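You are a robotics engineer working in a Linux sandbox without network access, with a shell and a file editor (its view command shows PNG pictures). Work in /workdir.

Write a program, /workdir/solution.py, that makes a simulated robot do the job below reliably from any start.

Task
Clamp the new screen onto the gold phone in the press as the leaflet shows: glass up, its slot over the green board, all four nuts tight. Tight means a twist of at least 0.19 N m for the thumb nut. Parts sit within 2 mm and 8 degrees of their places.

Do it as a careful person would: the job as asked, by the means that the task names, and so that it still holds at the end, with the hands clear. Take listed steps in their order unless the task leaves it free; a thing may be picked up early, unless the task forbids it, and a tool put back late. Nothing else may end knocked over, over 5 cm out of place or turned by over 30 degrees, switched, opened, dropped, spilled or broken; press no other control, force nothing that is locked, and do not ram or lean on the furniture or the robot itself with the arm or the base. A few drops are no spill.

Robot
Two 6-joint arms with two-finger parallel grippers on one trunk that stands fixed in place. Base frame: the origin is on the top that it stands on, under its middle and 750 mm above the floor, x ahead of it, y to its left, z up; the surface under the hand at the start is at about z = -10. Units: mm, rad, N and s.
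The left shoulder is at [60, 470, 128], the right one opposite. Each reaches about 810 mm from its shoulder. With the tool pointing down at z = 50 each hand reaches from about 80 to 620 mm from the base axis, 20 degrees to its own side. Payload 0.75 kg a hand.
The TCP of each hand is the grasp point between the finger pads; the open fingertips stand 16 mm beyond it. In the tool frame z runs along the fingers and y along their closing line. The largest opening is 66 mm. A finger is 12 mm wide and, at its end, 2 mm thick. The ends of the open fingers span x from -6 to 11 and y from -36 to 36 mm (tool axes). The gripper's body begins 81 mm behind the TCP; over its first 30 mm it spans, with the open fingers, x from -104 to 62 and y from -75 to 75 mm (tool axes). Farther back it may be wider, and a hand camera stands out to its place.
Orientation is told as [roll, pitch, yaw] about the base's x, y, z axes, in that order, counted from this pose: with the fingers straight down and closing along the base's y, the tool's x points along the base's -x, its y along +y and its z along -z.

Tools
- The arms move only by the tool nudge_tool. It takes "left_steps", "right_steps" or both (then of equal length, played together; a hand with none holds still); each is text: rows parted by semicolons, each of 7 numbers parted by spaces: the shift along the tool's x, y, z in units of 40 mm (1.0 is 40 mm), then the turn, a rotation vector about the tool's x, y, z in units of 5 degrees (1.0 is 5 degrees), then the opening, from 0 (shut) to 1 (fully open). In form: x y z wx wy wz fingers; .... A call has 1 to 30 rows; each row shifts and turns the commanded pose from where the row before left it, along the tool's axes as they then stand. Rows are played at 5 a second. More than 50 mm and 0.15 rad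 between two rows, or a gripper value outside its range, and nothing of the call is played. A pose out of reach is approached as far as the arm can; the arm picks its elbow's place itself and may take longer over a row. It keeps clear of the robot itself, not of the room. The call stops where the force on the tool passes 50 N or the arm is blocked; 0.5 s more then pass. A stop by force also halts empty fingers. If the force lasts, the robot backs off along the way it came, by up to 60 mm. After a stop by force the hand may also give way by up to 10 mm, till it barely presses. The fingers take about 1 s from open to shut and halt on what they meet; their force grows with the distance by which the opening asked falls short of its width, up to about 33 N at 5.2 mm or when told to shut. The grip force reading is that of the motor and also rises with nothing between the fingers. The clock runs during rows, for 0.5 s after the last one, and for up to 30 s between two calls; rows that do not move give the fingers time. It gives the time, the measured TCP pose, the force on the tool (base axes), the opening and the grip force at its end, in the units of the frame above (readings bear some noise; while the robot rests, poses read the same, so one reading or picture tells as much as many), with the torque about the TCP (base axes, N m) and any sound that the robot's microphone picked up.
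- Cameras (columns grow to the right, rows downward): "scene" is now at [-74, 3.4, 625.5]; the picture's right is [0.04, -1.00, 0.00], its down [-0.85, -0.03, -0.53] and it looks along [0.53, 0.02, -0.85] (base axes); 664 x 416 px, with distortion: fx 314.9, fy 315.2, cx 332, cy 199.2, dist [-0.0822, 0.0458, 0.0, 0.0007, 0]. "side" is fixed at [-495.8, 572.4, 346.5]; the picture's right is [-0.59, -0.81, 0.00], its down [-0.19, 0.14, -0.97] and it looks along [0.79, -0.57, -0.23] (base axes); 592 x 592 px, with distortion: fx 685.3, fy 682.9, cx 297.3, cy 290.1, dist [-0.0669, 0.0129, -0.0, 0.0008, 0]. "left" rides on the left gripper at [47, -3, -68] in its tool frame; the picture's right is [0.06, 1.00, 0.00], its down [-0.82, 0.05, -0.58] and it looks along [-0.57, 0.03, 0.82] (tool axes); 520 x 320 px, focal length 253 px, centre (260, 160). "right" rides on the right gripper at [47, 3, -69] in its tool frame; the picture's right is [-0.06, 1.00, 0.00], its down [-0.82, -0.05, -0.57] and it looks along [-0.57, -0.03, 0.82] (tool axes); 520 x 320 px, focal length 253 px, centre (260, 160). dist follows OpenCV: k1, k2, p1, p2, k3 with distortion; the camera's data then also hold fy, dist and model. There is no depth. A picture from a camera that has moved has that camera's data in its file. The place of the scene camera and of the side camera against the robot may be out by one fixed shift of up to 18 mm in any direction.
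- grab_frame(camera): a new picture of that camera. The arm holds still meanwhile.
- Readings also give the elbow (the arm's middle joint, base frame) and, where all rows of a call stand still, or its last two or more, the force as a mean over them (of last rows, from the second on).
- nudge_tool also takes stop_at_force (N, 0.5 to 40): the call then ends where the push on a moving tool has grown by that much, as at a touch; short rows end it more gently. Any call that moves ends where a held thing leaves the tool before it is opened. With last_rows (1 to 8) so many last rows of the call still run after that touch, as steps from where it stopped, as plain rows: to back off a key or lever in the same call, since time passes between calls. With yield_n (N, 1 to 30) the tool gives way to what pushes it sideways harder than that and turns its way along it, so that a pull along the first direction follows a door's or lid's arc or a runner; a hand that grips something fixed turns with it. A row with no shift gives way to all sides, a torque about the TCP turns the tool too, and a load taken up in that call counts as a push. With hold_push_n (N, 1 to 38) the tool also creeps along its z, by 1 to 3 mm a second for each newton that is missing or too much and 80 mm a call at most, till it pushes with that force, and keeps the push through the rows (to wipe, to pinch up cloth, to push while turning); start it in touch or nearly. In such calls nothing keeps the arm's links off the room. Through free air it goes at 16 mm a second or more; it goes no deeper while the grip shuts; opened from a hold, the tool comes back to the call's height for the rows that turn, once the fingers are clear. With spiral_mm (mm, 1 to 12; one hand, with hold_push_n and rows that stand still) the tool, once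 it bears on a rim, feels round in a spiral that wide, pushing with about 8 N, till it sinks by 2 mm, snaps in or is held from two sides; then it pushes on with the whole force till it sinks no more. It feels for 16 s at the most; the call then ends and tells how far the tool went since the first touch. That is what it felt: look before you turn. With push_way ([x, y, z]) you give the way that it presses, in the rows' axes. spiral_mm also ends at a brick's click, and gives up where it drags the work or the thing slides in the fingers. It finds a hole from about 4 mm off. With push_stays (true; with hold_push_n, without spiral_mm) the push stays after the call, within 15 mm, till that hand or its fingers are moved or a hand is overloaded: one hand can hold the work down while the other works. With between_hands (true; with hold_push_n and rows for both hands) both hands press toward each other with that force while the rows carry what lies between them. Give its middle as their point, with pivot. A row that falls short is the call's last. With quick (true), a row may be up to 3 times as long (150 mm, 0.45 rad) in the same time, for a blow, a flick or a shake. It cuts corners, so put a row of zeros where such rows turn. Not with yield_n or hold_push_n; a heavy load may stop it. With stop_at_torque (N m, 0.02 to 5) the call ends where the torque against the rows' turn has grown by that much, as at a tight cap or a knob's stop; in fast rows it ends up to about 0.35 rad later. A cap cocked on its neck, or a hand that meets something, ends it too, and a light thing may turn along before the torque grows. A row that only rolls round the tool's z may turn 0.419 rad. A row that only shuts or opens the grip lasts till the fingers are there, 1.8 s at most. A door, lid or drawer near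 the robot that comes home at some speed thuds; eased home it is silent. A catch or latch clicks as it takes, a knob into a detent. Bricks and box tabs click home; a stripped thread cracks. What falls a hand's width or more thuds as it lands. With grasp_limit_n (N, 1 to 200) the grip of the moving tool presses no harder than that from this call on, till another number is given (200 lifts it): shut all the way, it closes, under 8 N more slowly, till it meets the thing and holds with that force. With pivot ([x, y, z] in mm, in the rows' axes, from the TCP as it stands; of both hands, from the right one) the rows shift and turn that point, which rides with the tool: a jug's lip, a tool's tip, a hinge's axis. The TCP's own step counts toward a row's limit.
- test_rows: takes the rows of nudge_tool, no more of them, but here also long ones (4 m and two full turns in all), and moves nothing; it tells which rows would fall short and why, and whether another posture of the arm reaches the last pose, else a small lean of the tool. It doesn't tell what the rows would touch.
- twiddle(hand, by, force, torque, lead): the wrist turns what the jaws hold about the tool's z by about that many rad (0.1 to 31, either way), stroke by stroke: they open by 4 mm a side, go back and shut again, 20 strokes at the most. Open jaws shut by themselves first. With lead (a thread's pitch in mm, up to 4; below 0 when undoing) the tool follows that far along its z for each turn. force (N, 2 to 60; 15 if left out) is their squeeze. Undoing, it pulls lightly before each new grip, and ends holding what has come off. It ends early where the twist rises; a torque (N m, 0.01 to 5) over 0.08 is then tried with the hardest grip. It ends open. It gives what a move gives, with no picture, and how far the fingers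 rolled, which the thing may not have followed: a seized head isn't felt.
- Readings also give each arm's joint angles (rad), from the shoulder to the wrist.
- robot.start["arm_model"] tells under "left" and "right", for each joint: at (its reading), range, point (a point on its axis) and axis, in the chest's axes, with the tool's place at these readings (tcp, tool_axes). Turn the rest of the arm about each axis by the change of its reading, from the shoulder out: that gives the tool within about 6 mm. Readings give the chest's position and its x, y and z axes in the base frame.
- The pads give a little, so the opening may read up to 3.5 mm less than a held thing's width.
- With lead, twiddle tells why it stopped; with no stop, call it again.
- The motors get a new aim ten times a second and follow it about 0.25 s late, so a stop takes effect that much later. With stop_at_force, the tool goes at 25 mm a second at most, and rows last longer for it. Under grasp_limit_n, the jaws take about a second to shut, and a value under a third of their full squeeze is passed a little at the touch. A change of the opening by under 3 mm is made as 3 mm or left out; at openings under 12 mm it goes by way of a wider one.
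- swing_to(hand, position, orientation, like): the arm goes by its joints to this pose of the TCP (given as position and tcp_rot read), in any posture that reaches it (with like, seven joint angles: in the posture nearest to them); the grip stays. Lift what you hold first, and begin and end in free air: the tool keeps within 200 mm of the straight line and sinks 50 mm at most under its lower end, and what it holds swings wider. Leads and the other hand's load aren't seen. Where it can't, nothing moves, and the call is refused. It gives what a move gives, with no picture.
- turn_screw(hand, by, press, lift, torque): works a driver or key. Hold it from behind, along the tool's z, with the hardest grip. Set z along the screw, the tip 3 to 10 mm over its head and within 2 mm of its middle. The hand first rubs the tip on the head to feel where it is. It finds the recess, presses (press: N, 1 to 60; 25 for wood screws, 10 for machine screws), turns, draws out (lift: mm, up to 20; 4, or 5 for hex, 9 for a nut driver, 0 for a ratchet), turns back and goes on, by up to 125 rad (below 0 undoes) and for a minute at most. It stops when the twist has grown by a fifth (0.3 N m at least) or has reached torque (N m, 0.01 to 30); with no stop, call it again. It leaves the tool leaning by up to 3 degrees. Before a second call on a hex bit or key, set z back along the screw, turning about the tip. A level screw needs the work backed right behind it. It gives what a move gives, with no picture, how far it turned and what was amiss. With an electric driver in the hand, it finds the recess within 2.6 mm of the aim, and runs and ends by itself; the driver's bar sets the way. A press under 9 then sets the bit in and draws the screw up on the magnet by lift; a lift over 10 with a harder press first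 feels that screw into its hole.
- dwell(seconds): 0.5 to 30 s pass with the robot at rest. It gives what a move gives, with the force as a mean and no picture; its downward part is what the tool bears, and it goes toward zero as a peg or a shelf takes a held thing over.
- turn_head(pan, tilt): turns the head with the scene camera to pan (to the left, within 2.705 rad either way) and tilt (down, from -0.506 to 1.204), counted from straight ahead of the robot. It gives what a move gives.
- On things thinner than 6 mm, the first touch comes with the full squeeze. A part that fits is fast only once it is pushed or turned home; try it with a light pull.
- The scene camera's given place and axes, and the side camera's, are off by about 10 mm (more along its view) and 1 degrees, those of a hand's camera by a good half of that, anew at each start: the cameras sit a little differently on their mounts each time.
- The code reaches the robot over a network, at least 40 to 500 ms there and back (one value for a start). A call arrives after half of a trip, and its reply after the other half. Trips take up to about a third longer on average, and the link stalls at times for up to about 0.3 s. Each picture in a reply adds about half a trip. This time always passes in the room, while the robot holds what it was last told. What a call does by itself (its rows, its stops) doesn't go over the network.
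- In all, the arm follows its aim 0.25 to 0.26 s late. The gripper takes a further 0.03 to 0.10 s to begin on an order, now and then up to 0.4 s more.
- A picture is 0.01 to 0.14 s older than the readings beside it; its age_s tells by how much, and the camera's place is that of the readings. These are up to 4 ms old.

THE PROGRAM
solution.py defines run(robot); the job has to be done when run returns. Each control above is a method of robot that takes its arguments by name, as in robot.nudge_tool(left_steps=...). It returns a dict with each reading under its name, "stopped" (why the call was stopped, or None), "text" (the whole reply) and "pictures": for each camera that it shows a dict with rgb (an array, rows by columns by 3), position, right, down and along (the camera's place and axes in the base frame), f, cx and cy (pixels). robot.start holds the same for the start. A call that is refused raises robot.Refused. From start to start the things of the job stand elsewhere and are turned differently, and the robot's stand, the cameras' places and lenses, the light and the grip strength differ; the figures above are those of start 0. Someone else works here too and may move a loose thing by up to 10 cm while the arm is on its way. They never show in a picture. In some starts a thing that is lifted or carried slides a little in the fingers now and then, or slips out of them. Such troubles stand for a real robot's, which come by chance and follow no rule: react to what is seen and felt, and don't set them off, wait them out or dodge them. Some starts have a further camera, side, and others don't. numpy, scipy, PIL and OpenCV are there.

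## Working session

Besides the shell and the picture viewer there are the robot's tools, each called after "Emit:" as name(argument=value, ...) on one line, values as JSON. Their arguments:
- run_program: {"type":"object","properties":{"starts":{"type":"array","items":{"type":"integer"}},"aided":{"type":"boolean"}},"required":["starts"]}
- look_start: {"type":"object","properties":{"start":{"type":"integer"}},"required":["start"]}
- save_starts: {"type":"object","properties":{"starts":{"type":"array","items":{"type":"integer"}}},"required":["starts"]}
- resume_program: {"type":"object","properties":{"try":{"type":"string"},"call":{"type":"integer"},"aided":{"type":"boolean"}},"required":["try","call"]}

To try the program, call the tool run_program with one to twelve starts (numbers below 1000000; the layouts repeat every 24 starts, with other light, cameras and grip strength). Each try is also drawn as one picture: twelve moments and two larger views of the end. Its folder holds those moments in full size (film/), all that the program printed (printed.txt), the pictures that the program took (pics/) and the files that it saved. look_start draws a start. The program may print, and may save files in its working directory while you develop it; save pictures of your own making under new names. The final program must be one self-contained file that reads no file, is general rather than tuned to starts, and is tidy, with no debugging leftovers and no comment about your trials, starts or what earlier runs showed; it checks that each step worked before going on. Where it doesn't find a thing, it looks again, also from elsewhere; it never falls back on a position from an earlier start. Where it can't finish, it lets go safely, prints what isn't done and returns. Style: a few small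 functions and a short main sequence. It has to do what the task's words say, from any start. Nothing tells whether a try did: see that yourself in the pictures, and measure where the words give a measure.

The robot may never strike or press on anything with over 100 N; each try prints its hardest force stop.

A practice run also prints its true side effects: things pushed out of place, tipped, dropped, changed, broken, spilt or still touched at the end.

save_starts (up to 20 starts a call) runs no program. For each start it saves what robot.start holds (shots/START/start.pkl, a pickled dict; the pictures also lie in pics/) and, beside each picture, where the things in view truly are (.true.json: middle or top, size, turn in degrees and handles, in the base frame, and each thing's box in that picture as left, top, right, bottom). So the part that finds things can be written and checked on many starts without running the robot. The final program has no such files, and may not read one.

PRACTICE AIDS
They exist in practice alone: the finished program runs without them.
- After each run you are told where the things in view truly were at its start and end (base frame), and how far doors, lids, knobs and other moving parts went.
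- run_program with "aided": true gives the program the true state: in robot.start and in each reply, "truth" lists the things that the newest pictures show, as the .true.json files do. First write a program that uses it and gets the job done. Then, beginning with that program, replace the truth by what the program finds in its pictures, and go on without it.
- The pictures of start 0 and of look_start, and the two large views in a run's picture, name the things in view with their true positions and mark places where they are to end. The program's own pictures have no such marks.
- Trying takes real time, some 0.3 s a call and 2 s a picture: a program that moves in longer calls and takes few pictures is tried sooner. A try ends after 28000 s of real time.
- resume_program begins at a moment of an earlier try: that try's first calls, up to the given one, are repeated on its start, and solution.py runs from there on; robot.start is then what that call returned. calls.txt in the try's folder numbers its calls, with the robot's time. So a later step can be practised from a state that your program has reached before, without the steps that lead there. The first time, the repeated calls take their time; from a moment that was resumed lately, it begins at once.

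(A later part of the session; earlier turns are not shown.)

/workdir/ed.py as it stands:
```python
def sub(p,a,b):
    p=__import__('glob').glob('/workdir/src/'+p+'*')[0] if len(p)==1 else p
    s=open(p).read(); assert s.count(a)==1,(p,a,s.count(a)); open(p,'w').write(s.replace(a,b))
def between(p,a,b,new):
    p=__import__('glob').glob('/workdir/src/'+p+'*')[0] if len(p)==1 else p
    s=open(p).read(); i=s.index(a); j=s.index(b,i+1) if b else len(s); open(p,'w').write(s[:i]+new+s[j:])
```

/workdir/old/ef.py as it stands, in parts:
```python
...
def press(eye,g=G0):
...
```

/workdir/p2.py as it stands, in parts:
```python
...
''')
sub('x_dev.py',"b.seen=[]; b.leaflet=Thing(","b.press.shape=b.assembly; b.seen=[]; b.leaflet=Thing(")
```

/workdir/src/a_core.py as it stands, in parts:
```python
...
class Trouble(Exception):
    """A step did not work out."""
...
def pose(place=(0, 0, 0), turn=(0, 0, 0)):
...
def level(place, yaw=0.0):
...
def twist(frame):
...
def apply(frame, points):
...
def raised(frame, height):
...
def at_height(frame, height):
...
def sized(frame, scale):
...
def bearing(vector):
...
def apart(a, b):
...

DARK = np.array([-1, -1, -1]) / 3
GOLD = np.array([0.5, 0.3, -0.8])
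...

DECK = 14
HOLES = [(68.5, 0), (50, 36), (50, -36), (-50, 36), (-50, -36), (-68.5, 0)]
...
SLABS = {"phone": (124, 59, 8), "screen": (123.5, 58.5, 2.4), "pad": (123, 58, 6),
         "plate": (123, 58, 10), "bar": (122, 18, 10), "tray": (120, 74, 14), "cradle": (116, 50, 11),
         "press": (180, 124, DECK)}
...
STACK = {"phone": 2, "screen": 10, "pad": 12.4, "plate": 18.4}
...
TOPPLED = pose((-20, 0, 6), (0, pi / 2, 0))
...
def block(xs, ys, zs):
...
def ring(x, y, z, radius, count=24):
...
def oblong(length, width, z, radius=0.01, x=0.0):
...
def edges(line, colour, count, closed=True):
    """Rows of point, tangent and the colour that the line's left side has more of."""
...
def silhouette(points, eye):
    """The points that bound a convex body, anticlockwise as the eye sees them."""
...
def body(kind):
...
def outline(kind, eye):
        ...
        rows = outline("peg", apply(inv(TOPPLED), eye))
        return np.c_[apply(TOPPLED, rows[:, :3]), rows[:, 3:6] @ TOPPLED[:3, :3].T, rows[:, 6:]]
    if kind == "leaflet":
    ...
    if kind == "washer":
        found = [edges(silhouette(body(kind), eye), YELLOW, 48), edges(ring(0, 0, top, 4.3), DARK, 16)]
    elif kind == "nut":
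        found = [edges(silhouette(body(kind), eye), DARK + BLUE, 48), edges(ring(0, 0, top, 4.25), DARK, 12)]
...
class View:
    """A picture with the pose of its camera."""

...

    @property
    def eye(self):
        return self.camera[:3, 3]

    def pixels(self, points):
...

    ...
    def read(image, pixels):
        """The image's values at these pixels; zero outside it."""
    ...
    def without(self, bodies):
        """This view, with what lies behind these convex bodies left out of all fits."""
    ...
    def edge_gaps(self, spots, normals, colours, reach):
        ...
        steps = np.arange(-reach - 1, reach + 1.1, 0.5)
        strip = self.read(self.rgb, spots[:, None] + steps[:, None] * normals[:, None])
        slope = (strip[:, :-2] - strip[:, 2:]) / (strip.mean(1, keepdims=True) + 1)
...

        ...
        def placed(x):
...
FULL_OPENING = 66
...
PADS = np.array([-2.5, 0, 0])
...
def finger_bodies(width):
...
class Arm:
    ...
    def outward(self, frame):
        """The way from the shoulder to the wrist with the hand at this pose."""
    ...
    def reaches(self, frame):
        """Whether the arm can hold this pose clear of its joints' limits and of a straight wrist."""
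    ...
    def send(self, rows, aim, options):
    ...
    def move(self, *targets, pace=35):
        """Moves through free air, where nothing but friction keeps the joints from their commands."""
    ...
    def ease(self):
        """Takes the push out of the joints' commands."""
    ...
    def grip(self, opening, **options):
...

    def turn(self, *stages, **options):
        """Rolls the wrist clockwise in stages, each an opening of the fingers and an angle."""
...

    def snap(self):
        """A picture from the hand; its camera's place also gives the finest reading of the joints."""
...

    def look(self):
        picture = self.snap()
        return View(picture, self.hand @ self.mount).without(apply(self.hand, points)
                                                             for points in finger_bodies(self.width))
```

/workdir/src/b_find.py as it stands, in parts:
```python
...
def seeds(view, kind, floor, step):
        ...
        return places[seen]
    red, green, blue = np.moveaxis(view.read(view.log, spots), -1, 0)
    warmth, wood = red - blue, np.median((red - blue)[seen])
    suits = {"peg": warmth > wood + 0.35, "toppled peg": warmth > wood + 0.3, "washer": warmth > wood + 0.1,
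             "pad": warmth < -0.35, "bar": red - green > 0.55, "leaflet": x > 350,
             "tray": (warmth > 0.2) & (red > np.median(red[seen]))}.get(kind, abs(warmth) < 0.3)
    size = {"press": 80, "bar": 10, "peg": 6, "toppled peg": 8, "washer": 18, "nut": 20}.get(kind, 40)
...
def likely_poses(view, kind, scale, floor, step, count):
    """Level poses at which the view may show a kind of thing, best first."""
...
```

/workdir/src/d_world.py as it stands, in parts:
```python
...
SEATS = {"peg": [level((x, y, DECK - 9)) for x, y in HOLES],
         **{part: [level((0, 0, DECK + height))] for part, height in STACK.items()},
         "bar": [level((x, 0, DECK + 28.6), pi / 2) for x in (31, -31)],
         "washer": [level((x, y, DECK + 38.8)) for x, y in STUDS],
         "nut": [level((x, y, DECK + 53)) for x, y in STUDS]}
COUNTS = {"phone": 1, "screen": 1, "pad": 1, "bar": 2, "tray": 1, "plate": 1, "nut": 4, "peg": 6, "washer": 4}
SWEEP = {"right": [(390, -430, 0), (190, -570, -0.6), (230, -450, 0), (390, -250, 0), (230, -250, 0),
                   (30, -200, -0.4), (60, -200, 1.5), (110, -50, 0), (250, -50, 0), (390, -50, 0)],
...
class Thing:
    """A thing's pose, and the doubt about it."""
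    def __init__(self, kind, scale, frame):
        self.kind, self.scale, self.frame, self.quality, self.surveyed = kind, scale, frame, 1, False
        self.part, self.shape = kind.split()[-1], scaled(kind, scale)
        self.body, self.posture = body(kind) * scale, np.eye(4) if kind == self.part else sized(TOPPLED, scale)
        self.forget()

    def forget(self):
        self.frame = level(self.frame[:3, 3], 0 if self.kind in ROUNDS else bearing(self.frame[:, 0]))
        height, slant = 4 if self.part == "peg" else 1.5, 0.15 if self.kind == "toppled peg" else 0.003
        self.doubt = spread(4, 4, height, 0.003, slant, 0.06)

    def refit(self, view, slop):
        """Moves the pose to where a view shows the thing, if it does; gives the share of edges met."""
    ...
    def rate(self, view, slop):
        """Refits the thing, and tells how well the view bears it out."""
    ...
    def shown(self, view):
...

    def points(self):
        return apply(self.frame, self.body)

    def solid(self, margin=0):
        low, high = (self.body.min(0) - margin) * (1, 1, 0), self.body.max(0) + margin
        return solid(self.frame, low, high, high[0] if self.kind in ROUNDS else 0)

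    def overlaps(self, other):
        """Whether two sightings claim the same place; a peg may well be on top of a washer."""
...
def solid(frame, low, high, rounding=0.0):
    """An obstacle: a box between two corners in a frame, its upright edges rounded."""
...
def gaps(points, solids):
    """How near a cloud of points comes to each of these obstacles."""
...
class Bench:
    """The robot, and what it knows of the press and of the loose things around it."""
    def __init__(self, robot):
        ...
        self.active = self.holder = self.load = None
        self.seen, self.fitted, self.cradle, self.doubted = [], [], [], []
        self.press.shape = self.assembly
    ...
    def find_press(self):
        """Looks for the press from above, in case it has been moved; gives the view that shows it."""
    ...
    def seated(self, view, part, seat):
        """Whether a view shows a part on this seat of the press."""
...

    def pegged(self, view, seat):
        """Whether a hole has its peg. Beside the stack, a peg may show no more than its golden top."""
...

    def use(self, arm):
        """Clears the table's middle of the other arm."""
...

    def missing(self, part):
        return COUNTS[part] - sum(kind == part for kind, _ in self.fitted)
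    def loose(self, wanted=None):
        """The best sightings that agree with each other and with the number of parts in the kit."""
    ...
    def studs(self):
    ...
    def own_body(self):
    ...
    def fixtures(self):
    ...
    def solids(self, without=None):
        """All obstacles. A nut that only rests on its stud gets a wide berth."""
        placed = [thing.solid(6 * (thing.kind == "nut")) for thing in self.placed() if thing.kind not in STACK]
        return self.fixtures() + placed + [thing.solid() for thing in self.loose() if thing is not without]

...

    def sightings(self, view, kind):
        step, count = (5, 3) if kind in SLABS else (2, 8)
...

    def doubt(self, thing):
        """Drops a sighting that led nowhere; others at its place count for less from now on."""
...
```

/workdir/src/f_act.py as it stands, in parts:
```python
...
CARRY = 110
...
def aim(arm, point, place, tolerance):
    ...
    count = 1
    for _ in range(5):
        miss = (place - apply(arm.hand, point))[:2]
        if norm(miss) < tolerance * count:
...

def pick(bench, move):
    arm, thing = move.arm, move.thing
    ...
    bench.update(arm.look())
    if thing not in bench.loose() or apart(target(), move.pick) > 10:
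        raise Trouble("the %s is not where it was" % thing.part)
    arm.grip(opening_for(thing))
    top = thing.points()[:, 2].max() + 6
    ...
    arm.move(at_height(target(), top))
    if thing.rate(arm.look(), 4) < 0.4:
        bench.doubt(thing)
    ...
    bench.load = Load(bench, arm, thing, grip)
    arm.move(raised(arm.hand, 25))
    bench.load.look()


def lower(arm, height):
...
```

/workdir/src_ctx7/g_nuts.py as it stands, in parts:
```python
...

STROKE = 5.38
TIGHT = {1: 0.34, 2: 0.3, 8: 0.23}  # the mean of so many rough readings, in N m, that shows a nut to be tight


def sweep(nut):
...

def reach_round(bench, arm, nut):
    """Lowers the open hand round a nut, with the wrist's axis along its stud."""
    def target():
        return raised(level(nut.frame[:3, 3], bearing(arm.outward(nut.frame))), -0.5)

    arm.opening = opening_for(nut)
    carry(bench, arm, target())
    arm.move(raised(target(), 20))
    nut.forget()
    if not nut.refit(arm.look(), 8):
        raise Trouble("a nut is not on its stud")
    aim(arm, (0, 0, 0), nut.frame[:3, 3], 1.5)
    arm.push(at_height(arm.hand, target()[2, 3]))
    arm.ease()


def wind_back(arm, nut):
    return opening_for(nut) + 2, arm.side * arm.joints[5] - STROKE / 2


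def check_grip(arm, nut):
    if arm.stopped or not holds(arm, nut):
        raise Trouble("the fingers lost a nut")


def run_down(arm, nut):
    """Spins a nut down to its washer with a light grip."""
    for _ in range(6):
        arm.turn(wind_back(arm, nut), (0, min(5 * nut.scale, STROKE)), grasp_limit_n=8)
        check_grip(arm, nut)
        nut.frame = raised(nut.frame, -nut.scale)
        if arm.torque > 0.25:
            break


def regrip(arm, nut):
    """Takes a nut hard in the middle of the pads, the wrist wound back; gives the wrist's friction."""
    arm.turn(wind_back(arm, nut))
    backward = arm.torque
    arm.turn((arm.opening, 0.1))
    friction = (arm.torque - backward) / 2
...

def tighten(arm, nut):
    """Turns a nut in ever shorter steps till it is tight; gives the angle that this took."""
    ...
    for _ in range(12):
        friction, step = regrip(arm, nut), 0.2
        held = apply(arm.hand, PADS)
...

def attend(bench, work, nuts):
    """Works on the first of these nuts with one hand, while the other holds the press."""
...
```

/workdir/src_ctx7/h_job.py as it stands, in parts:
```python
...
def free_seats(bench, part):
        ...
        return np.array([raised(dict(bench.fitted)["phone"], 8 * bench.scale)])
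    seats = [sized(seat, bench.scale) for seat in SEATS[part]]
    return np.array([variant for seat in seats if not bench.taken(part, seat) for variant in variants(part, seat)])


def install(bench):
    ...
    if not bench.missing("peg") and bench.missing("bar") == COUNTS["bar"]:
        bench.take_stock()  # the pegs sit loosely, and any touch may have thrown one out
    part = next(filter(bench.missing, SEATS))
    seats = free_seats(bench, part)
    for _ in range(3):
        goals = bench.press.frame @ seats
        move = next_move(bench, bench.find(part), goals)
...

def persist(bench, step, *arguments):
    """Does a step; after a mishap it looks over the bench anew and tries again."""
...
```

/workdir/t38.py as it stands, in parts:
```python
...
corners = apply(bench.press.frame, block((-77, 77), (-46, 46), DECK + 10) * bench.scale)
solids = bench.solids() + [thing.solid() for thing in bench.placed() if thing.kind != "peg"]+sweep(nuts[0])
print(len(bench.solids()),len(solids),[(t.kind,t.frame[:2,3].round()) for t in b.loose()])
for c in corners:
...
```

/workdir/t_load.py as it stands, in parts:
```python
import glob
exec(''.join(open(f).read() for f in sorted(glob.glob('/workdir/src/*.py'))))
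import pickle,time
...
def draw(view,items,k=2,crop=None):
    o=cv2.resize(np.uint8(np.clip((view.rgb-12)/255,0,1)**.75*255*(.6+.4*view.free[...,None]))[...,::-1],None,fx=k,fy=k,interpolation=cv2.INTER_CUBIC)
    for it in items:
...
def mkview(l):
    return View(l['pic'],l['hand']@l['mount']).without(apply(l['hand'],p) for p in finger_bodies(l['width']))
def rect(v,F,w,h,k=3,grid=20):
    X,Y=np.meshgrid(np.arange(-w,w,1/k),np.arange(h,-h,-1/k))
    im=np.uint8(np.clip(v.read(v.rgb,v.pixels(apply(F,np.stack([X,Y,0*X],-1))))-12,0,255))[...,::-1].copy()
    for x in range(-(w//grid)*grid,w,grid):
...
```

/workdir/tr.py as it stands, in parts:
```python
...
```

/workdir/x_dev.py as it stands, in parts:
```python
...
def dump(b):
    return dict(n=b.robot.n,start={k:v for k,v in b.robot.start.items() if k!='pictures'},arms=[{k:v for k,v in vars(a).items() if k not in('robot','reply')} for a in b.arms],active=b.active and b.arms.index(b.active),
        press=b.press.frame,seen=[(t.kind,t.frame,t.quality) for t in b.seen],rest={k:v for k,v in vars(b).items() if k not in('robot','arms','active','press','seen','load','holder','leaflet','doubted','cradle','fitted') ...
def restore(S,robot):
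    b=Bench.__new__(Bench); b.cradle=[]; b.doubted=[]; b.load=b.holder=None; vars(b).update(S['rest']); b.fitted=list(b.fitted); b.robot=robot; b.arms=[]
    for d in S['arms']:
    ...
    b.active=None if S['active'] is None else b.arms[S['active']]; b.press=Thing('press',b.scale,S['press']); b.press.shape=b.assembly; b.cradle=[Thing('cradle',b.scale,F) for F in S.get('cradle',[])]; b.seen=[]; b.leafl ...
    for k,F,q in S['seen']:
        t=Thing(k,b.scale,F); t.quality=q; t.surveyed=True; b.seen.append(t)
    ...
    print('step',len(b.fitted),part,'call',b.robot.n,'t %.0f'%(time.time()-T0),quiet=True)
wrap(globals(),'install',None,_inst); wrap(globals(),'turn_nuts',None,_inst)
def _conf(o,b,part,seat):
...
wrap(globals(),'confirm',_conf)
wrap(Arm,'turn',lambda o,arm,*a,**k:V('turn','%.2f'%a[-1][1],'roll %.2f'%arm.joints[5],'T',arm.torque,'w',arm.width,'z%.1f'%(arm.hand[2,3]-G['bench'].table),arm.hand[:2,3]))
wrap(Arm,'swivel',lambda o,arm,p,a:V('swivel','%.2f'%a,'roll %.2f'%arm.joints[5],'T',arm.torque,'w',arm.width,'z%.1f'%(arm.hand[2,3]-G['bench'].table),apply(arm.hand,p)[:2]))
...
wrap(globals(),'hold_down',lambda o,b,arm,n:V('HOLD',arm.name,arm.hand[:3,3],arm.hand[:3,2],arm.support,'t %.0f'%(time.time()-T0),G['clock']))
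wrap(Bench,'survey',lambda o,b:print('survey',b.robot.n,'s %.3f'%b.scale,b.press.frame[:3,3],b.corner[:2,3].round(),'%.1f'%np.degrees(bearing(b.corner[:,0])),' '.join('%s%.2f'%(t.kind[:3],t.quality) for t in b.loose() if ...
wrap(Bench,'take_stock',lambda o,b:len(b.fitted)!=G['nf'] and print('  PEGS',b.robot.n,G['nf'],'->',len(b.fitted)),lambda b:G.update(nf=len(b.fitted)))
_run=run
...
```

View /workdir/v/a.png

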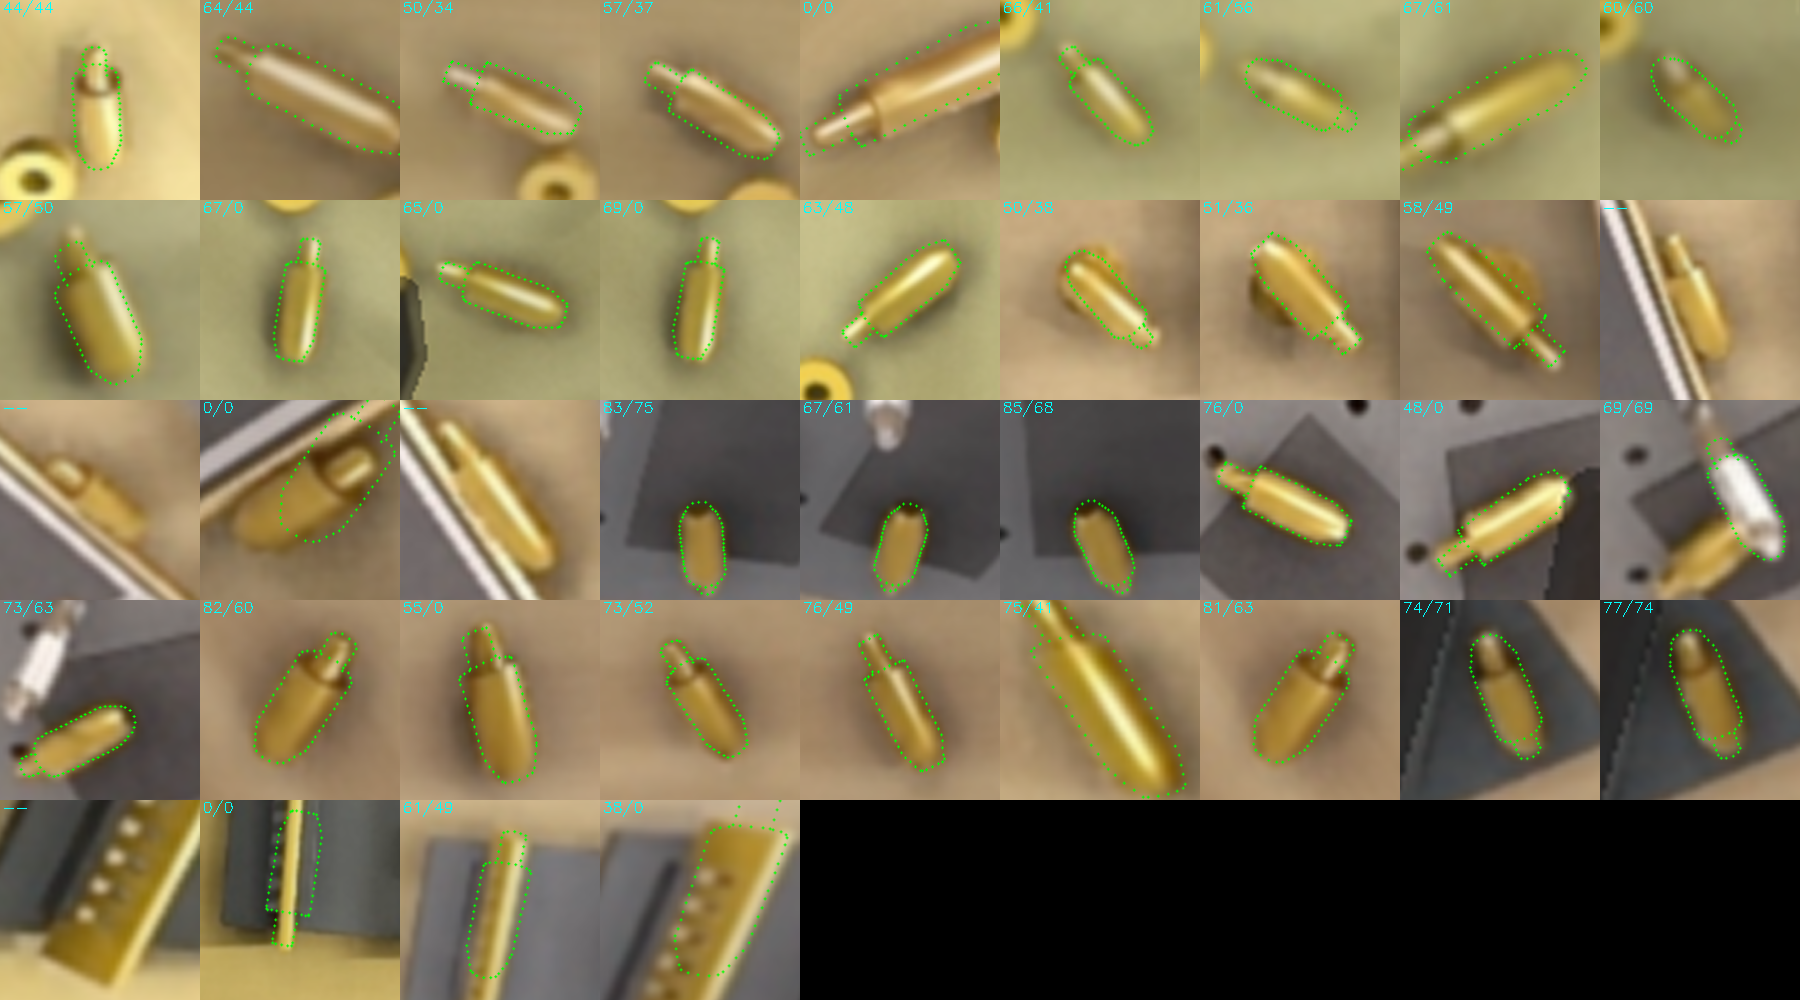

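```bash
cd /workdir && python - <<'E'
from tr import truth
for s in (0,24,48,14,38,62,1,25,20,44):
    T=truth(s); p=[t for t in T if t['name']=='press base'][0]
    print(s,p['size'][0],p['centre'][:2],[(t['centre'],t.get('tilt'),t['yaw']) for t in T if 'peg' in t['name'] and 'centre' in t and (t.get('tilt',0)>10 or t['foot_top_z'][0]>p['foot_top_z'][0]+3)])
E
```

```text
0 173.0 [305.0, 21.0] [([331.0, 270.0, -4.0], 90, -50.0)]
24 173.0 [305.0, 21.0] [([332.0, 258.0, -4.0], 90, -62.0)]
48 173.0 [305.0, 21.0] [([317.0, 287.0, -4.0], 90, 123.0)]
14 172.0 [280.0, -117.0] [([250.0, 13.0, 10.0], 90, 133.0)]
38 172.0 [280.0, -117.0] [([265.0, 29.0, 5.0], 90, 143.0)]
62 172.0 [280.0, -117.0] [([247.0, 12.0, 10.0], 90, 125.0)]
1 189.0 [211.0, -217.0] [([361.0, 48.0, 25.0], 0, 147.0)]
25 189.0 [211.0, -217.0] [([361.0, 48.0, 25.0], 0, 147.0)]
20 167.0 [201.0, 17.0] [([303.0, 219.0, 15.0], 0, -46.0)]
44 167.0 [201.0, 17.0] [([303.0, 219.0, 15.0], 0, -46.0)]
```

```bash
cd /workdir && cat > p5.py <<'E'
from ed import *
between('a','DARK = np.array','DECK = 14','''# Colours weigh a picture's red, green, blue and shine.
DARK = np.array([-1, -1, -1, 0]) / 3
GOLD = np.array([0.5, 0.3, -0.8, 0])
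BLUE = np.array([-0.5, -0.2, 0.7, 0])
RED = np.array([0.8, -0.7, -0.1, 0])
GREEN = np.array([-0.6, 0.8, -0.2, 0])
YELLOW = np.array([0.26, 0.66, -0.68, 0])
SHINE = np.array([0, 0, 0, 0.7])

''')
sub('a','''rows[:, 3:6] @ TOPPLED[:3, :3].T, rows[:, 6:]]''','''rows[:, 3:6] @ TOPPLED[:3, :3].T, [SHINE] * len(rows)]''')
between('a','    """A picture with the pose of its camera."""','    @property\n    def eye','''    """A picture with the pose of its camera. Its shine is what is golder or brighter than the ground around."""

    def __init__(self, picture, camera, fingers=()):
        rgb = cv2.GaussianBlur(np.float32(picture["rgb"]), (0, 0), 0.7)
        self.camera = camera
        self.focal = np.array([picture["f"], picture.get("fy", picture["f"])])
        self.centre = np.array([picture["cx"], picture["cy"]]) - 0.5
        self.lens = picture.get("dist", (0, 0))
        self.free = np.pad(np.ones_like(rgb[4:, 4:, 0]), 2)
        self.free = self.without(fingers).free
        ground = np.uint8(np.where(self.free[..., None], rgb, np.median(rgb[self.free > 0], axis=0)))
        ground = cv2.medianBlur(ground, min(int(50 * self.focal[0] / abs(self.eye[2])), 150) | 1)
        excess = np.log((rgb + 12) / (ground + 12.0))
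        shine = np.tanh(2.5 * np.maximum(excess @ np.c_[GOLD, -DARK][:3], 0).sum(-1))
        shine = cv2.morphologyEx(shine, cv2.MORPH_CLOSE, np.ones((3, 3)))
        self.image = np.float32(np.dstack([rgb + 12, 100 * np.exp(shine)]))
        self.log = np.log(self.image)

''')
sub('a','strip = self.read(self.rgb,','strip = self.read(self.image,')
between('a','        return View(picture, self.hand @ self.mount)',None,'''        fingers = [apply(self.hand, points) for points in finger_bodies(self.width)]
        return View(picture, self.hand @ self.mount, fingers)
''')
sub('b','red, green, blue = np','red, green, blue, shine = np')
sub('b','''"toppled peg": warmth > wood + 0.3, "washer": warmth > wood + 0.1,
             "pad": warmth < -0.35, "bar": red - green > 0.55, "leaflet": x > 350,
''','''"washer": warmth > wood + 0.1, "pad": warmth < -0.35,
             "toppled peg": (warmth > wood - 0.1) & (shine > 4.95), "bar": red - green > 0.55, "leaflet": x > 350,
''')
sub('d','''        height, slant = 4 if self.part == "peg" else 1.5, 0.15 if self.kind == "toppled peg" else 0.003
''','''        height, slant = {"peg": (4, 0.003), "toppled peg": (2.5, 0.08)}.get(self.kind, (1.5, 0.003))
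''')
between('d','    def sightings(self','    def doubt(self','''    def merit(self, view, thing):
        """How far to trust a sighting. Much looks like a toppled peg from aside, or on other ground than wood."""
        quality = thing.rate(view, thing.step)
        if thing.kind == "toppled peg":
            warmth = view.log @ (1, 0, -1, 0)
            around = view.read(warmth, view.pixels(apply(thing.frame, oblong(50, 28, 0, 14))))
            on_wood = np.mean(around > np.percentile(warmth[view.free > 0], 75) - 0.3)
            quality -= 0.25 * (1 - on_wood) * (not thing.overlaps(self.press))
            quality -= 0.25 * apart(thing.frame, view.camera) / view.eye[2]
        return quality * (self.room(thing.points().mean(0)[None]) > 0)

    def sightings(self, view, kind):
        lift = SLABS["cradle"][2] * (kind == "screen" and not self.cradle)
        taken = [thing for thing in self.placed() if thing.kind in kind]
        guesses = likely_poses(view, kind, self.scale, lambda x, y: self.floor(x, y) + lift,
                               *((5, 3) if kind in SLABS else (2, 8)))
        if kind == "toppled peg":
            guesses += [guess @ level((1, 0, 0), pi) for guess in guesses]
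        for thing in (Thing(kind, self.scale, guess) for guess in guesses):
            quality = self.merit(view, thing)
            if quality > LEAST.get(kind, 0.35) and not any(map(thing.overlaps, taken)):
                thing.quality = quality - 0.1 * sum(old.kind == kind and thing.overlaps(old) for old in self.doubted)
                yield thing

    def update(self, view):
        """Takes in what a view shows of the loose things, and drops those that are gone."""
        self.leaflet.forget()
        self.leaflet.refit(view, 15)
        view = view.without([self.leaflet.points(), *self.studs()])
        for kind in [part for part in COUNTS if self.missing(part)] + ["toppled peg"] * bool(self.missing("peg")):
            fresh = list(self.sightings(view, kind))
            for thing in [thing for thing in self.seen if thing.kind == kind]:
                again = max((new for new in fresh if apart(thing.frame, new.frame) < 12),
                            key=lambda new: new.quality, default=None)
                fresh = [new for new in fresh if apart(thing.frame, new.frame) >= 12]
                plain = thing.shown(view) > 0.9 and apart(thing.frame, view.camera) < 0.7 * view.eye[2]
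                if again and again.quality > thing.quality - 0.1:
                    thing.frame, thing.doubt, thing.quality = again.frame, again.doubt, again.quality
                elif plain and not again and Thing(kind, self.scale, thing.frame).rate(view, 4) < 0.3:
                    self.seen.remove(thing)
            self.seen += fresh

''')
sub('d','quality = thing.rate(view, thing.step)','quality = thing.rate(view, 5 if thing.kind in SLABS else 2)')
sub('d','SWEEP = {','LEAST = {"peg": 0.7, "toppled peg": 0.25}\nSWEEP = {')
for f in ('t_load.py',):
    s=open(f).read().replace('view.rgb','view.image[...,:3]').replace('v.read(v.rgb','v.read(v.image[...,:3].copy()').replace("View(l['pic'],l['hand']@l['mount']).without(apply(l['hand'],p) for p in finger_bodies(l['width']))","View(l['pic'],l['hand']@l['mount'],[apply(l['hand'],p) for p in finger_bodies(l['width'])])"); open(f,'w').write(s)
E
python p5.py; OMP_NUM_THREADS=1 python t45.py washer,peg
```

```text
1 peg 0.87(362,48) / T0.31(116,-261) | was 0.75(367,47) /  8s
10 peg 0.91(200,-6) /  | was 0.72(478,395) / 0.38(197,-13) 7s
11 peg 0.73(396,-229) / T0.52(365,333) | was 0.88(229,348) / 0.43(289,382) 7s
12 peg 0.88(301,370) / T0.29(243,412) | was 0.76(330,137) /  7s
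4 peg 0.98(429,150) / 0.77(485,-256) | was 0.82(296,243) /  8s
6 peg 0.86(416,305) / T0.43(264,365) | was 0.72(461,301) / 0.45(274,375) 8s
7 peg 0.92(169,45) / T0.38(244,348) | was 0.65(168,182) /  8s
8 peg 0.89(172,-58) / T0.34(242,405) | was 0.85(437,149) /  7s
9 peg 0.89(101,26) / T0.33(304,-261) | was 0.87(378,204) /  9s
0 peg T0.55(337,271) / T0.33(157,-146) | was 0.86(313,240) /  7s
13 peg 0.87(418,327) / T0.37(271,397) | was 0.77(429,177) / 0.50(306,406) 7s
14 peg T0.46(246,7) / T0.32(263,-258) | was 0.38(196,330) /  8s
15 peg 0.86(394,31) / T0.56(379,380) | was 0.86(427,116) / 0.37(332,-148) 8s
16 peg 0.77(47,61) / T0.55(46,45) | was 0.48(465,315) /  7s
17 peg 0.80(89,132) / 0.79(183,-14) | was 0.73(446,100) /  7s
2 peg 0.76(469,38) / T0.32(114,89) | was MISSING 0.38(337,165) /  6s
20 peg 0.89(302,220) / T0.41(349,-138) | was 0.68(307,223) /  7s
21 peg 0.92(302,351) / T0.34(253,382) | was 0.82(381,39) /  7s
23 peg 0.89(429,238) / T0.53(127,-52) | was 0.62(192,188) / 0.39(436,244) 8s
3 peg 0.86(392,-213) / T0.35(151,-29) | was 0.72(404,342) / 0.46(276,445) 8s
```

```bash
cd /workdir && python - <<'E'
from tr import truth
from t32 import *
for r in ('038_start14','038_start16','038_start2','038_start17','029_start11'):
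    T=truth(int(r[9:])); S=load(r)['states'][1]['seen']
    for k in('washer','peg'):
        if (k=='peg')==(r[9:] in('17','11')): print(r,k,sorted([tuple(map(int,t['centre'][:2])) for t in T if k in t['name'] and 'centre' in t]),sorted([(*map(int,F[:2,3]),int(100*q)) for kk,F,q in S if kk==k]))
E
python t36.py 12 038_start17:395,-9:50-90 029_start4:485,-256:50-90 038_start15:379,380:50-90 029_start11:365,333:50-90 038_start23:127,-52:50-90 038_start16:46,50:50-90; python -c "
import cv2;i=cv2.imread('v/a.png');cv2.imwrite('v/a.png',cv2.resize(i,None,fx=.8,fy=.8))"
```

```text
038_start14 washer [(155, -44), (162, -104), (247, 10)] [(154, -44, 98), (160, -105, 99), (245, 9, 37), (464, 252, 99)]
038_start16 washer [(136, 39), (335, 300), (463, 317)] [(138, 37, 90), (429, 218, 90), (463, 315, 88)]
038_start2 washer [(72, 326), (317, 349), (344, 164)] [(65, 326, 96), (310, 351, 81), (338, 164, 97), (386, 109, 96)]
038_start17 peg [(84, 130), (115, -45), (177, -16), (339, 108), (386, -13), (468, 16)] [(89, 131, 87), (122, -44, 92), (149, -227, 84), (184, -15, 84), (395, -9, 83), (479, 19, 95)]
029_start11 peg [(167, -65), (360, 274), (361, 324), (372, 201), (421, 240), (434, 183)] [(171, -63, 98), (363, 274, 90), (368, 327, 93), (389, -36, 49), (406, 437, 41), (426, 240, 99), (440, 182, 97), (443, 34, 42)]
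```

View /workdir/v/a.png

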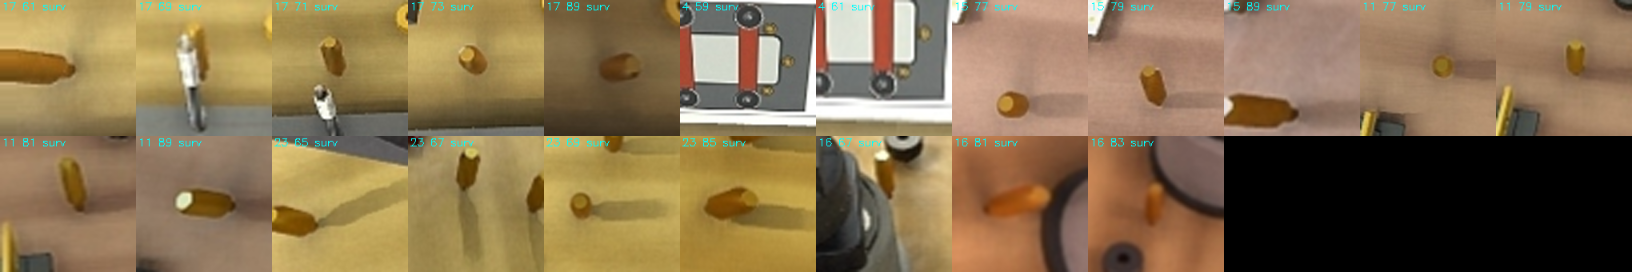

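```bash
cd /workdir && cat > p6.py <<'E'
from ed import *
sub('a','''        found = [edges(silhouette(body(kind), eye), YELLOW, 48), edges(ring(0, 0, top, 4.3), DARK, 16)]
''','''        near = norm(eye) < 180  # its face is no brighter than its side in the hand's shadow
        found = [edges(silhouette(body(kind), eye), YELLOW, 48) if near else edges(face * (1.05, 1.05, 1), GOLD - DARK, 48),
                 edges(ring(0, 0, top, 4.3), DARK, 16)]
''')
between('f','def pick(bench, move):','    arm.grip(opening_for(thing))','''def hover(bench, move):
    """Takes the hand over a thing; tells whether that still lies as the move takes it to."""
    arm, old = move.arm, move.thing.points()
    arm.opening = FULL_OPENING
    behind = above(bench, arm, move.pick @ pose((-35 * (move.thing.part in SLABS), 0, 0)))
    carry(bench, arm, behind if bench.room(apply(behind, hand_cloud(FULL_OPENING))) > 12 else move.pick)
    bench.update(arm.look())
    return move.thing in bench.loose() and norm(grasp(bench, move)[:3] @ (30, 0, 0, 1) - apply(move.pick, (30, 0, 0))) < 12


def pick(bench, move):
    arm, thing = move.arm, move.thing

    def target():
        return min(grasps(bench, thing, *move.style), key=lambda hand: norm((hand - move.pick)[:3, :3]))

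''')
E
sed -n '/^def pick/,/^def lower/p' src/f_act.py | head -5
```

```text
def pick(bench, move):
    arm, thing = move.arm, move.thing

    def target():
        return min(grasps(bench, thing, *move.style), key=lambda hand: norm((hand - move.pick)[:3, :3]))
```

```bash
cd /workdir && cat > p6.py <<'E'
from ed import *
sub('a','''        found = [edges(silhouette(body(kind), eye), YELLOW, 48), edges(ring(0, 0, top, 4.3), DARK, 16)]
''','''        shaded = norm(eye) < 180  # under the hand, its face is no brighter than its side
        rim = (silhouette(body(kind), eye), YELLOW) if shaded else (ring(0, 0, top, 9.9), GOLD - DARK)
        found = [edges(*rim, 48), edges(ring(0, 0, top, 4.3), DARK, 16)]
''')
between('a','    def turn(self','    def snap','''    def turn(self, angle):
        """Rolls the wrist clockwise."""
        count = int(abs(angle) / 0.415) + 1
        row = (0, 0, 0, 0, 0, np.degrees(angle / count) / 5, self.opening / FULL_OPENING)
        self.send([row] * count, self.joints + self.lead - np.eye(6)[5] * self.side * angle, {})

''')
sub('d','''    def points(self):
        return apply(self.frame, self.body)
''','''    def points(self):
        return apply(self.frame, self.body)

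    def upright(self):
        """The pose of the part itself, which is the thing's own unless it has toppled."""
        return self.frame @ self.posture
''')
import re
for f in 'efh':
    p=__import__('glob').glob('/workdir/src/'+f+'*')[0]; s=open(p).read(); open(p,'w').write(re.sub(r'(\w+)\.frame @ \1\.posture',r'\1.upright()',s))
sub('d','''        self.part, self.shape = kind.split()[-1], scaled(kind, scale)
        self.body, self.posture = body(kind) * scale, np.eye(4) if kind == self.part else sized(TOPPLED, scale)
''','''        self.part, self.shape, self.body = kind.split()[-1], scaled(kind, scale), body(kind) * scale
''')
sub('d','return self.frame @ self.posture','return self.frame if self.kind == self.part else self.frame @ sized(TOPPLED, self.scale)')
sub('f','''    arm, thing = move.arm, move.thing

''','''    """Takes a thing up, if it still lies as the move has it; tells whether it did."""
    arm, thing, axis = move.arm, move.thing, move.thing.upright()[:3, 2]

''')
sub('f','''    if thing not in bench.loose() or apart(target(), move.pick) > 10:
        raise Trouble("the %s is not where it was" % thing.part)
''','''    shift, turn = norm(twist(inv(move.pick) @ target()).reshape(2, 3), axis=1)
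    if thing not in bench.loose() or shift > 10 or turn > 0.3 or axis @ thing.upright()[:3, 2] < 0:
        return False
''')
sub('f','''    arm.move(raised(arm.hand, 25))
    bench.load.look()
''','''    arm.move(raised(arm.hand, 25))
    bench.load.look()
    return True
''')
sub('f','if thing.rate(arm.look(), 4) < 0.4:','if thing.rate(arm.look(), 4) < 0.3:')
between('d','    def pegged(self','    def use(self','''    def present(self, view, part, seat):
        """Whether a seat has its peg or nut. Of one that was put there, the colour of its top is proof enough."""
        top = apply(self.press.frame @ seat, self.scale * (ring(0, 0, 34, 3.5) if part == "peg" else ring(0, 0, 13, 9)))
        taller = self.studs() + [thing.points() for thing in self.placed() if thing.kind in ("bar", "washer", "nut")]
        shown = view.read(view.without(taller * (part == "peg")).free, view.pixels(top)) > 0.99
        likely = shown.sum() < 8 or (np.median(view.read(view.log, view.pixels(top[shown])) @ GOLD) > 0.25) == (part == "peg")
        return self.seated(view, part, seat) or self.taken(part, seat) and likely and not self.missing("phone")

    def take_stock(self, part):
        """Looks at the press anew: where it is, which pegs or nuts it has, and what lies on and around it."""
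        view = self.find_press()
        seats = [seat for kind, seat in self.fitted if kind == part] + self.vacant(part)
        found = [(part, seat) for seat in seats if self.present(view, part, seat)]
        self.fitted = sorted(found + [entry for entry in self.fitted if entry[0] != part],
                             key=lambda entry: entry[1][2, 3])
        self.update(view)

''')
sub('d','''    def missing(self, part):''','''    def vacant(self, part):
        seats = (sized(seat, self.scale) for seat in SEATS[part])
        return [seat for seat in seats if not self.taken(part, seat)]

    def missing(self, part):''')
sub('d','''for thing in self.placed() if thing.kind not in STACK]
        return self.fixtures()''','''for thing in self.placed()
                  if thing.kind not in STACK or self.missing("peg")]
        return self.fixtures()''')
sub('d','''self.seen, self.fitted, self.cradle, self.doubted = [], [], [], []''','''self.seen, self.fitted, self.cradle, self.doubted, self.tight = [], [], [], [], []''')
sub('g','''    solids = bench.solids() + [thing.solid() for thing in bench.placed() if thing.kind != "peg"]
''','''    solids = bench.solids() + [thing.solid() for thing in bench.placed() if thing.kind in STACK]
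''')
between('g','def reach_round','def tighten','''def reach_round(bench, arm, nut):
    """Lowers the open hand round a nut, with the wrist's axis along its stud."""
    target = level(nut.frame[:3, 3], bearing(arm.outward(nut.frame)))
    arm.opening = opening_for(nut)
    carry(bench, arm, target)
    arm.move(raised(target, 22))
    if not nut.refit(arm.look(), 8):
        raise Trouble("a nut is not where it was")
    aim(arm, AXIS, nut.frame[:3, 3], 1.5)
    arm.move(at_height(arm.hand, bench.table + TIGHT_HEIGHT * bench.scale))
    arm.ease()


def regrip(arm, nut, point, force):
    """Takes a nut at this point of the hand's frame, the wrist wound back; gives the wrist's friction."""
    arm.grip(opening_for(nut) + 2)
    arm.turn(arm.side * arm.joints[5] - STROKE / 2)
    backward = arm.torque
    arm.turn(0.1)
    friction = (arm.torque - backward) / 2
    nut.refit(arm.look(), 4)
    aim(arm, point, nut.frame[:3, 3], 0.8)
    arm.grip(0, grasp_limit_n=force)
    return friction


def check_grip(arm, nut):
    if arm.stopped or not holds(arm, nut):
        raise Trouble("the fingers lost a nut")


def run_down(arm, nut, seat):
    """Spins a nut down to its washer with a light grip, and its seat along with it."""
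    while seat[2, 3] > SNUG_HEIGHT * nut.scale:
        friction = regrip(arm, nut, AXIS, 8)
        arm.turn(min(5 * nut.scale, STROKE - 0.1))
        check_grip(arm, nut)
        nut.frame = raised(nut.frame, -nut.scale)
        seat[2, 3] = seat[2, 3] - nut.scale if arm.torque - friction < 0.15 else TIGHT_HEIGHT * nut.scale


''')
sub('g','regrip(arm, nut), 0.2','regrip(arm, nut, PADS, 200), 0.2')
sub('g','STROKE = 5.38\n','STROKE = 5.38\nAXIS = (-0.7, 0, 0)\nSNUG_HEIGHT, TIGHT_HEIGHT = DECK + 47.5, DECK + 44.5\n')
between('g','def attend(',None,'''def turn_next_nut(bench):
    """Turns a nut with one hand while the other holds the press.

    All nuts come down before any is tightened, so that the bars stay level. One nut's pull can
    slacken another, so after a nut has turned far the others are tried again.
    """
    def arms(seat):
        return sorted(bench.arms, key=lambda arm: norm(arm.outward(bench.press.frame @ seat)))

    seats = [seat for part, seat in bench.fitted if part == "nut"]
    seats.sort(key=lambda seat: (arms(seat)[0] is not bench.active, apart(bench.press.frame @ seat, bench.active.hand)))
    high = [seat for seat in seats if seat[2, 3] > SNUG_HEIGHT * bench.scale]
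    seats = high or [seat for seat in seats if all(seat is not other for other in bench.tight)]
    arm, other = arms(seats[0])
    nuts = [Thing("nut", bench.scale, bench.press.frame @ seat) for seat in seats if arms(seat)[0] is arm]
    hold_down(bench, other, nuts)
    reach_round(bench, arm, nuts[0])
    if high:
        run_down(arm, nuts[0], seats[0])
    else:
        bench.tight = bench.tight * int(tighten(arm, nuts[0]) < 1) + seats[:1]
    arm.grip(opening_for(nuts[0]))
    arm.move(above(bench, arm, arm.hand))
''')
sub('h','''    seats = [sized(seat, bench.scale) for seat in SEATS[part]]
    return np.array([variant for seat in seats if not bench.taken(part, seat) for variant in variants(part, seat)])
''','''    return np.array([variant for seat in bench.vacant(part) for variant in variants(part, seat)])
''')
sub('h','bench.take_stock()  # the','bench.take_stock("peg")  # the')
sub('h','''    for _ in range(3):
        goals''','''    for _ in range(5):
        goals''')
sub('h','''        pick(bench, move)
''','''        if not pick(bench, move):
            continue
''')
between('h','def persist(',None,'''def advance(bench):
    """Does the next step; after a mishap it looks over the press anew and tries again."""
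    for attempt in range(8):
        try:
            if attempt:
                let_go(bench)
                bench.take_stock("peg" if bench.missing("bar") == COUNTS["bar"] else "nut")
            return install(bench) if any(map(bench.missing, SEATS)) else turn_next_nut(bench)
        except (Trouble, bench.robot.Refused) as trouble:
            print("Setback: %s." % trouble)
    raise Trouble("a step failed again and again")


def clamp(bench):
    for _ in range(60):
        advance(bench)
        if len(bench.tight) == COUNTS["nut"]:
            let_go(bench)
            return bench.take_stock("peg")
    raise Trouble("the work keeps coming undone")


def report(bench):
    left = ["a %s is not in its place" % part for part in filter(bench.missing, SEATS)]
    left += ["the nuts are not all tight"] * (len(bench.tight) < COUNTS["nut"])
    print("Not done: %s." % "; ".join(left) if left else "The screen is clamped and all four nuts are tight.")


def run(robot):
    try:
        bench = Bench(robot)
    except (Trouble, robot.Refused) as trouble:
        return print("Nothing is done, since %s." % trouble)
    try:
        clamp(bench)
    except (Trouble, robot.Refused) as trouble:
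        print("Stopping, since %s." % trouble)
    with suppress(Trouble, robot.Refused):
        let_go(bench)
        bench.use(None)
    report(bench)
''')
# harness
sub('x_dev.py',"wrap(globals(),'turn_nuts',None,_inst)","wrap(globals(),'turn_next_nut',None,_inst)")
sub('x_dev.py',"'%.2f'%a[-1][1],'roll","'%.2f'%a[0],'roll")
sub('x_dev.py',"lambda o,b:len(b.fitted)!=G['nf'] and print('  PEGS',b.robot.n,G['nf'],'->',len(b.fitted)),lambda b:","lambda o,b,p:len(b.fitted)!=G['nf'] and print('  STOCK',b.robot.n,G['nf'],'->',len(b.fitted)),lambda b,p:")
sub('x_dev.py',"len(b.loose())),lambda b:G.update(bench=b))","len(b.loose()),quiet=True),lambda b:G.update(bench=b))")
sub('x_dev.py',"b.cradle=[]; b.doubted=[];","b.tight=[]; b.doubted=[];")
sub('x_dev.py',"'cradle','fitted')}","'cradle','fitted','tight')}")
sub('x_dev.py',"active=b.active and b.arms.index(b.active),","active=b.active and b.arms.index(b.active),holder=b.holder and b.arms.index(b.holder),")
sub('x_dev.py',"    for k,F,q in S['seen']:","    if S.get('holder') is not None: b.holder=b.arms[S['holder']]\n    for k,F,q in S['seen']:")
E
python p6.py; cat > t49.py <<'E'
# hold-down planning on all layouts, also with the press moved; and present() on logged views
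from t26 import *
import t_load
rng=np.random.default_rng(1)
for st in range(24):
  o=[]
  for k in range(3):
    b=bench(st); b.seen=[t for t in b.seen if t.kind=='tray'][:k==0]; b.fitted=[(p,sized(s,b.scale)) for p in SEATS for s in SEATS[p]]; F=b.press.frame
    while k:
        a=rng.uniform(0,7); b.press.frame=F@level(np.array([np.cos(a),np.sin(a),0])*rng.uniform(40,100),rng.uniform(-.5,.5))
        if gaps(b.press.points(),b.fixtures()[:1]+b.own_body()).min()>5: break
    bench_=b; r=''
    for nut in [t for t in b.placed() if t.kind=='nut']:
        turner,arm=sorted(b.arms,key=lambda a:norm(a.outward(nut.frame)))
        corners = apply(b.press.frame, block((-77, 77), (-46, 46), DECK + 10) * b.scale)
        hands = [pose(corner, (tilt * np.cos(way), tilt * np.sin(way), 0)) @ level((0, 0, 0), yaw) for corner, tilt, way, yaw in product(corners, (0.4, 0.65, 0.85), np.arange(12) * pi / 6, np.arange(8) * pi / 4)]
        solids = b.solids() + [thing.solid() for thing in b.placed() if thing.kind in STACK]
        c=next(ranked(b,arm,hands,0,solids+sweep(nut),CARRY),[99])[0]
        T=level(nut.frame[:3,3]-(0,0,8),bearing(turner.outward(nut.frame))); room=min(gaps(apply(T@level((0,0,0),y),hand_cloud(40)),b.fixtures()[:1]+b.own_body()).min() for y in np.linspace(-2.7,2.7,20))
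        r+=' %s%d%s%s'%(turner.name[0],c,'' if turner.reaches(raised(T,30)) else '!',('(%d)'%room)*int(room<8))
    o.append('(%d,%d)'%tuple(b.press.frame[:2,3])+r)
  print(st,' | '.join(o))
E
sed -i 's/b.doubted=\[\]$/b.doubted=[];b.tight=[]/' t26.py; python t49.py
```

```text
0 (305,21) r2 l2 r2 l2 | (263,108) l99 l2 l3 l2 | (325,-34) r2 r4 r2 r4
1 (211,-217) r5 r3! r3 r5 | (270,-242) r10 r4 r4 r5 | (292,-193) r4 r3 r2 r4
2 (179,31) r2 l3 l3 r4 | (244,-27) r3 l3 l2 r3 | (226,37) r2 l3 l2 r3
3 (229,64) l3 l4 l5 l2 | (236,119) l2 l8 l5 l3 | (201,127) l3 l99 l5 l3
4 (245,-78) r2 r3 r2 r3 | (274,-156) r2 r3 r2 r3 | (292,-64) r2 r3 r2 r3
5 (168,-61) r3 r3(-4) r2(1) r99 | (161,-14) r3 l2(-14) r2(-17) l3 | (164,-132) r3 r4 r3 r6
6 (258,-45) l2 r2 r3 r4 | (325,-5) l3 r2 r2 l3 | (232,-94) r8 r2 r4 r4
7 (275,-86) r2 r3 r2 r3 | (255,-18) r2 l2 r2 l2 | (344,-141) r2 r4 r2 r3
8 (288,-22) r3 l2 r2 l3 | (251,-58) r3 r3 r2 r10 | (331,-33) r3 r3 r2 l2
9 (263,-115) r2 r3 r2 r3 | (236,-203) r2 r3 r2 r3 | (301,-102) r2 r3 r2 r2
10 (287,31) l3 l2 r2 l2 | (204,-5) r2 l2 r2 l2 | (365,32) l3 l3 r2 l2
11 (286,-55) r2 r4 r2 r3 | (303,-100) r2 r4 r2 r3 | (277,-119) r2 r3 r2 r4
12 (254,-18) r2 l2 r2 l2 | (267,-97) r2 r2 r2 r10 | (209,-99) r2 r2 r2 r99
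13 (297,-30) r2 l2 r2 r3 | (382,-20) r2 l2 r2 r3! | (276,-68) r2 r3 r2 r4
14 (280,-117) r2 r3 r2 r99 | (340,-131) r2 r5 r3 r3 | (231,-132) r2 r3 r2 r99
15 (191,-33) r2 l3 l2 r3 | (135,-26) r2(-25) l3 l2(-13) r3 | (235,-90) r3 r4 r4 r2
16 (227,-18) r2 l2 r2 l2 | (260,-61) r2 r5 r2 r3 | (252,-67) r2 r3 r2 r10
17 (283,-45) r2 r2 r2 r3 | (235,-51) r2 r2 r2 r3 | (301,32) r2 l2 l2 l2
18 (301,-6) r2 l2 r2 l2 | (230,50) l4 l2 l3 l2 | (341,47) l3 l2 l3 l2
19 (247,2) r3 l3 r2 l3 | (280,-37) r3 l3 r3 r4 | (296,33) l4 l2 l4 l3
20 (201,17) r3 l3 l4 l3 | (175,-65) r3 r4 r3(0) r8 | (147,62) l5(-3) l3 l3(2) l99
21 (258,-29) r2 l2 r2 l2 | (242,21) r2 l2 l3 l2 | (222,50) l99 l2 l3 l2
22 (294,11) r2 l2 r2 l2 | (238,-34) r2 l2 r1 r3 | (324,-45) r2 r3 r2 r2
23 (341,-26) l2 r2 r3! r2 | (364,15) l2 r2! l2 r2 | (282,0) l2 r2 l2 r2
```

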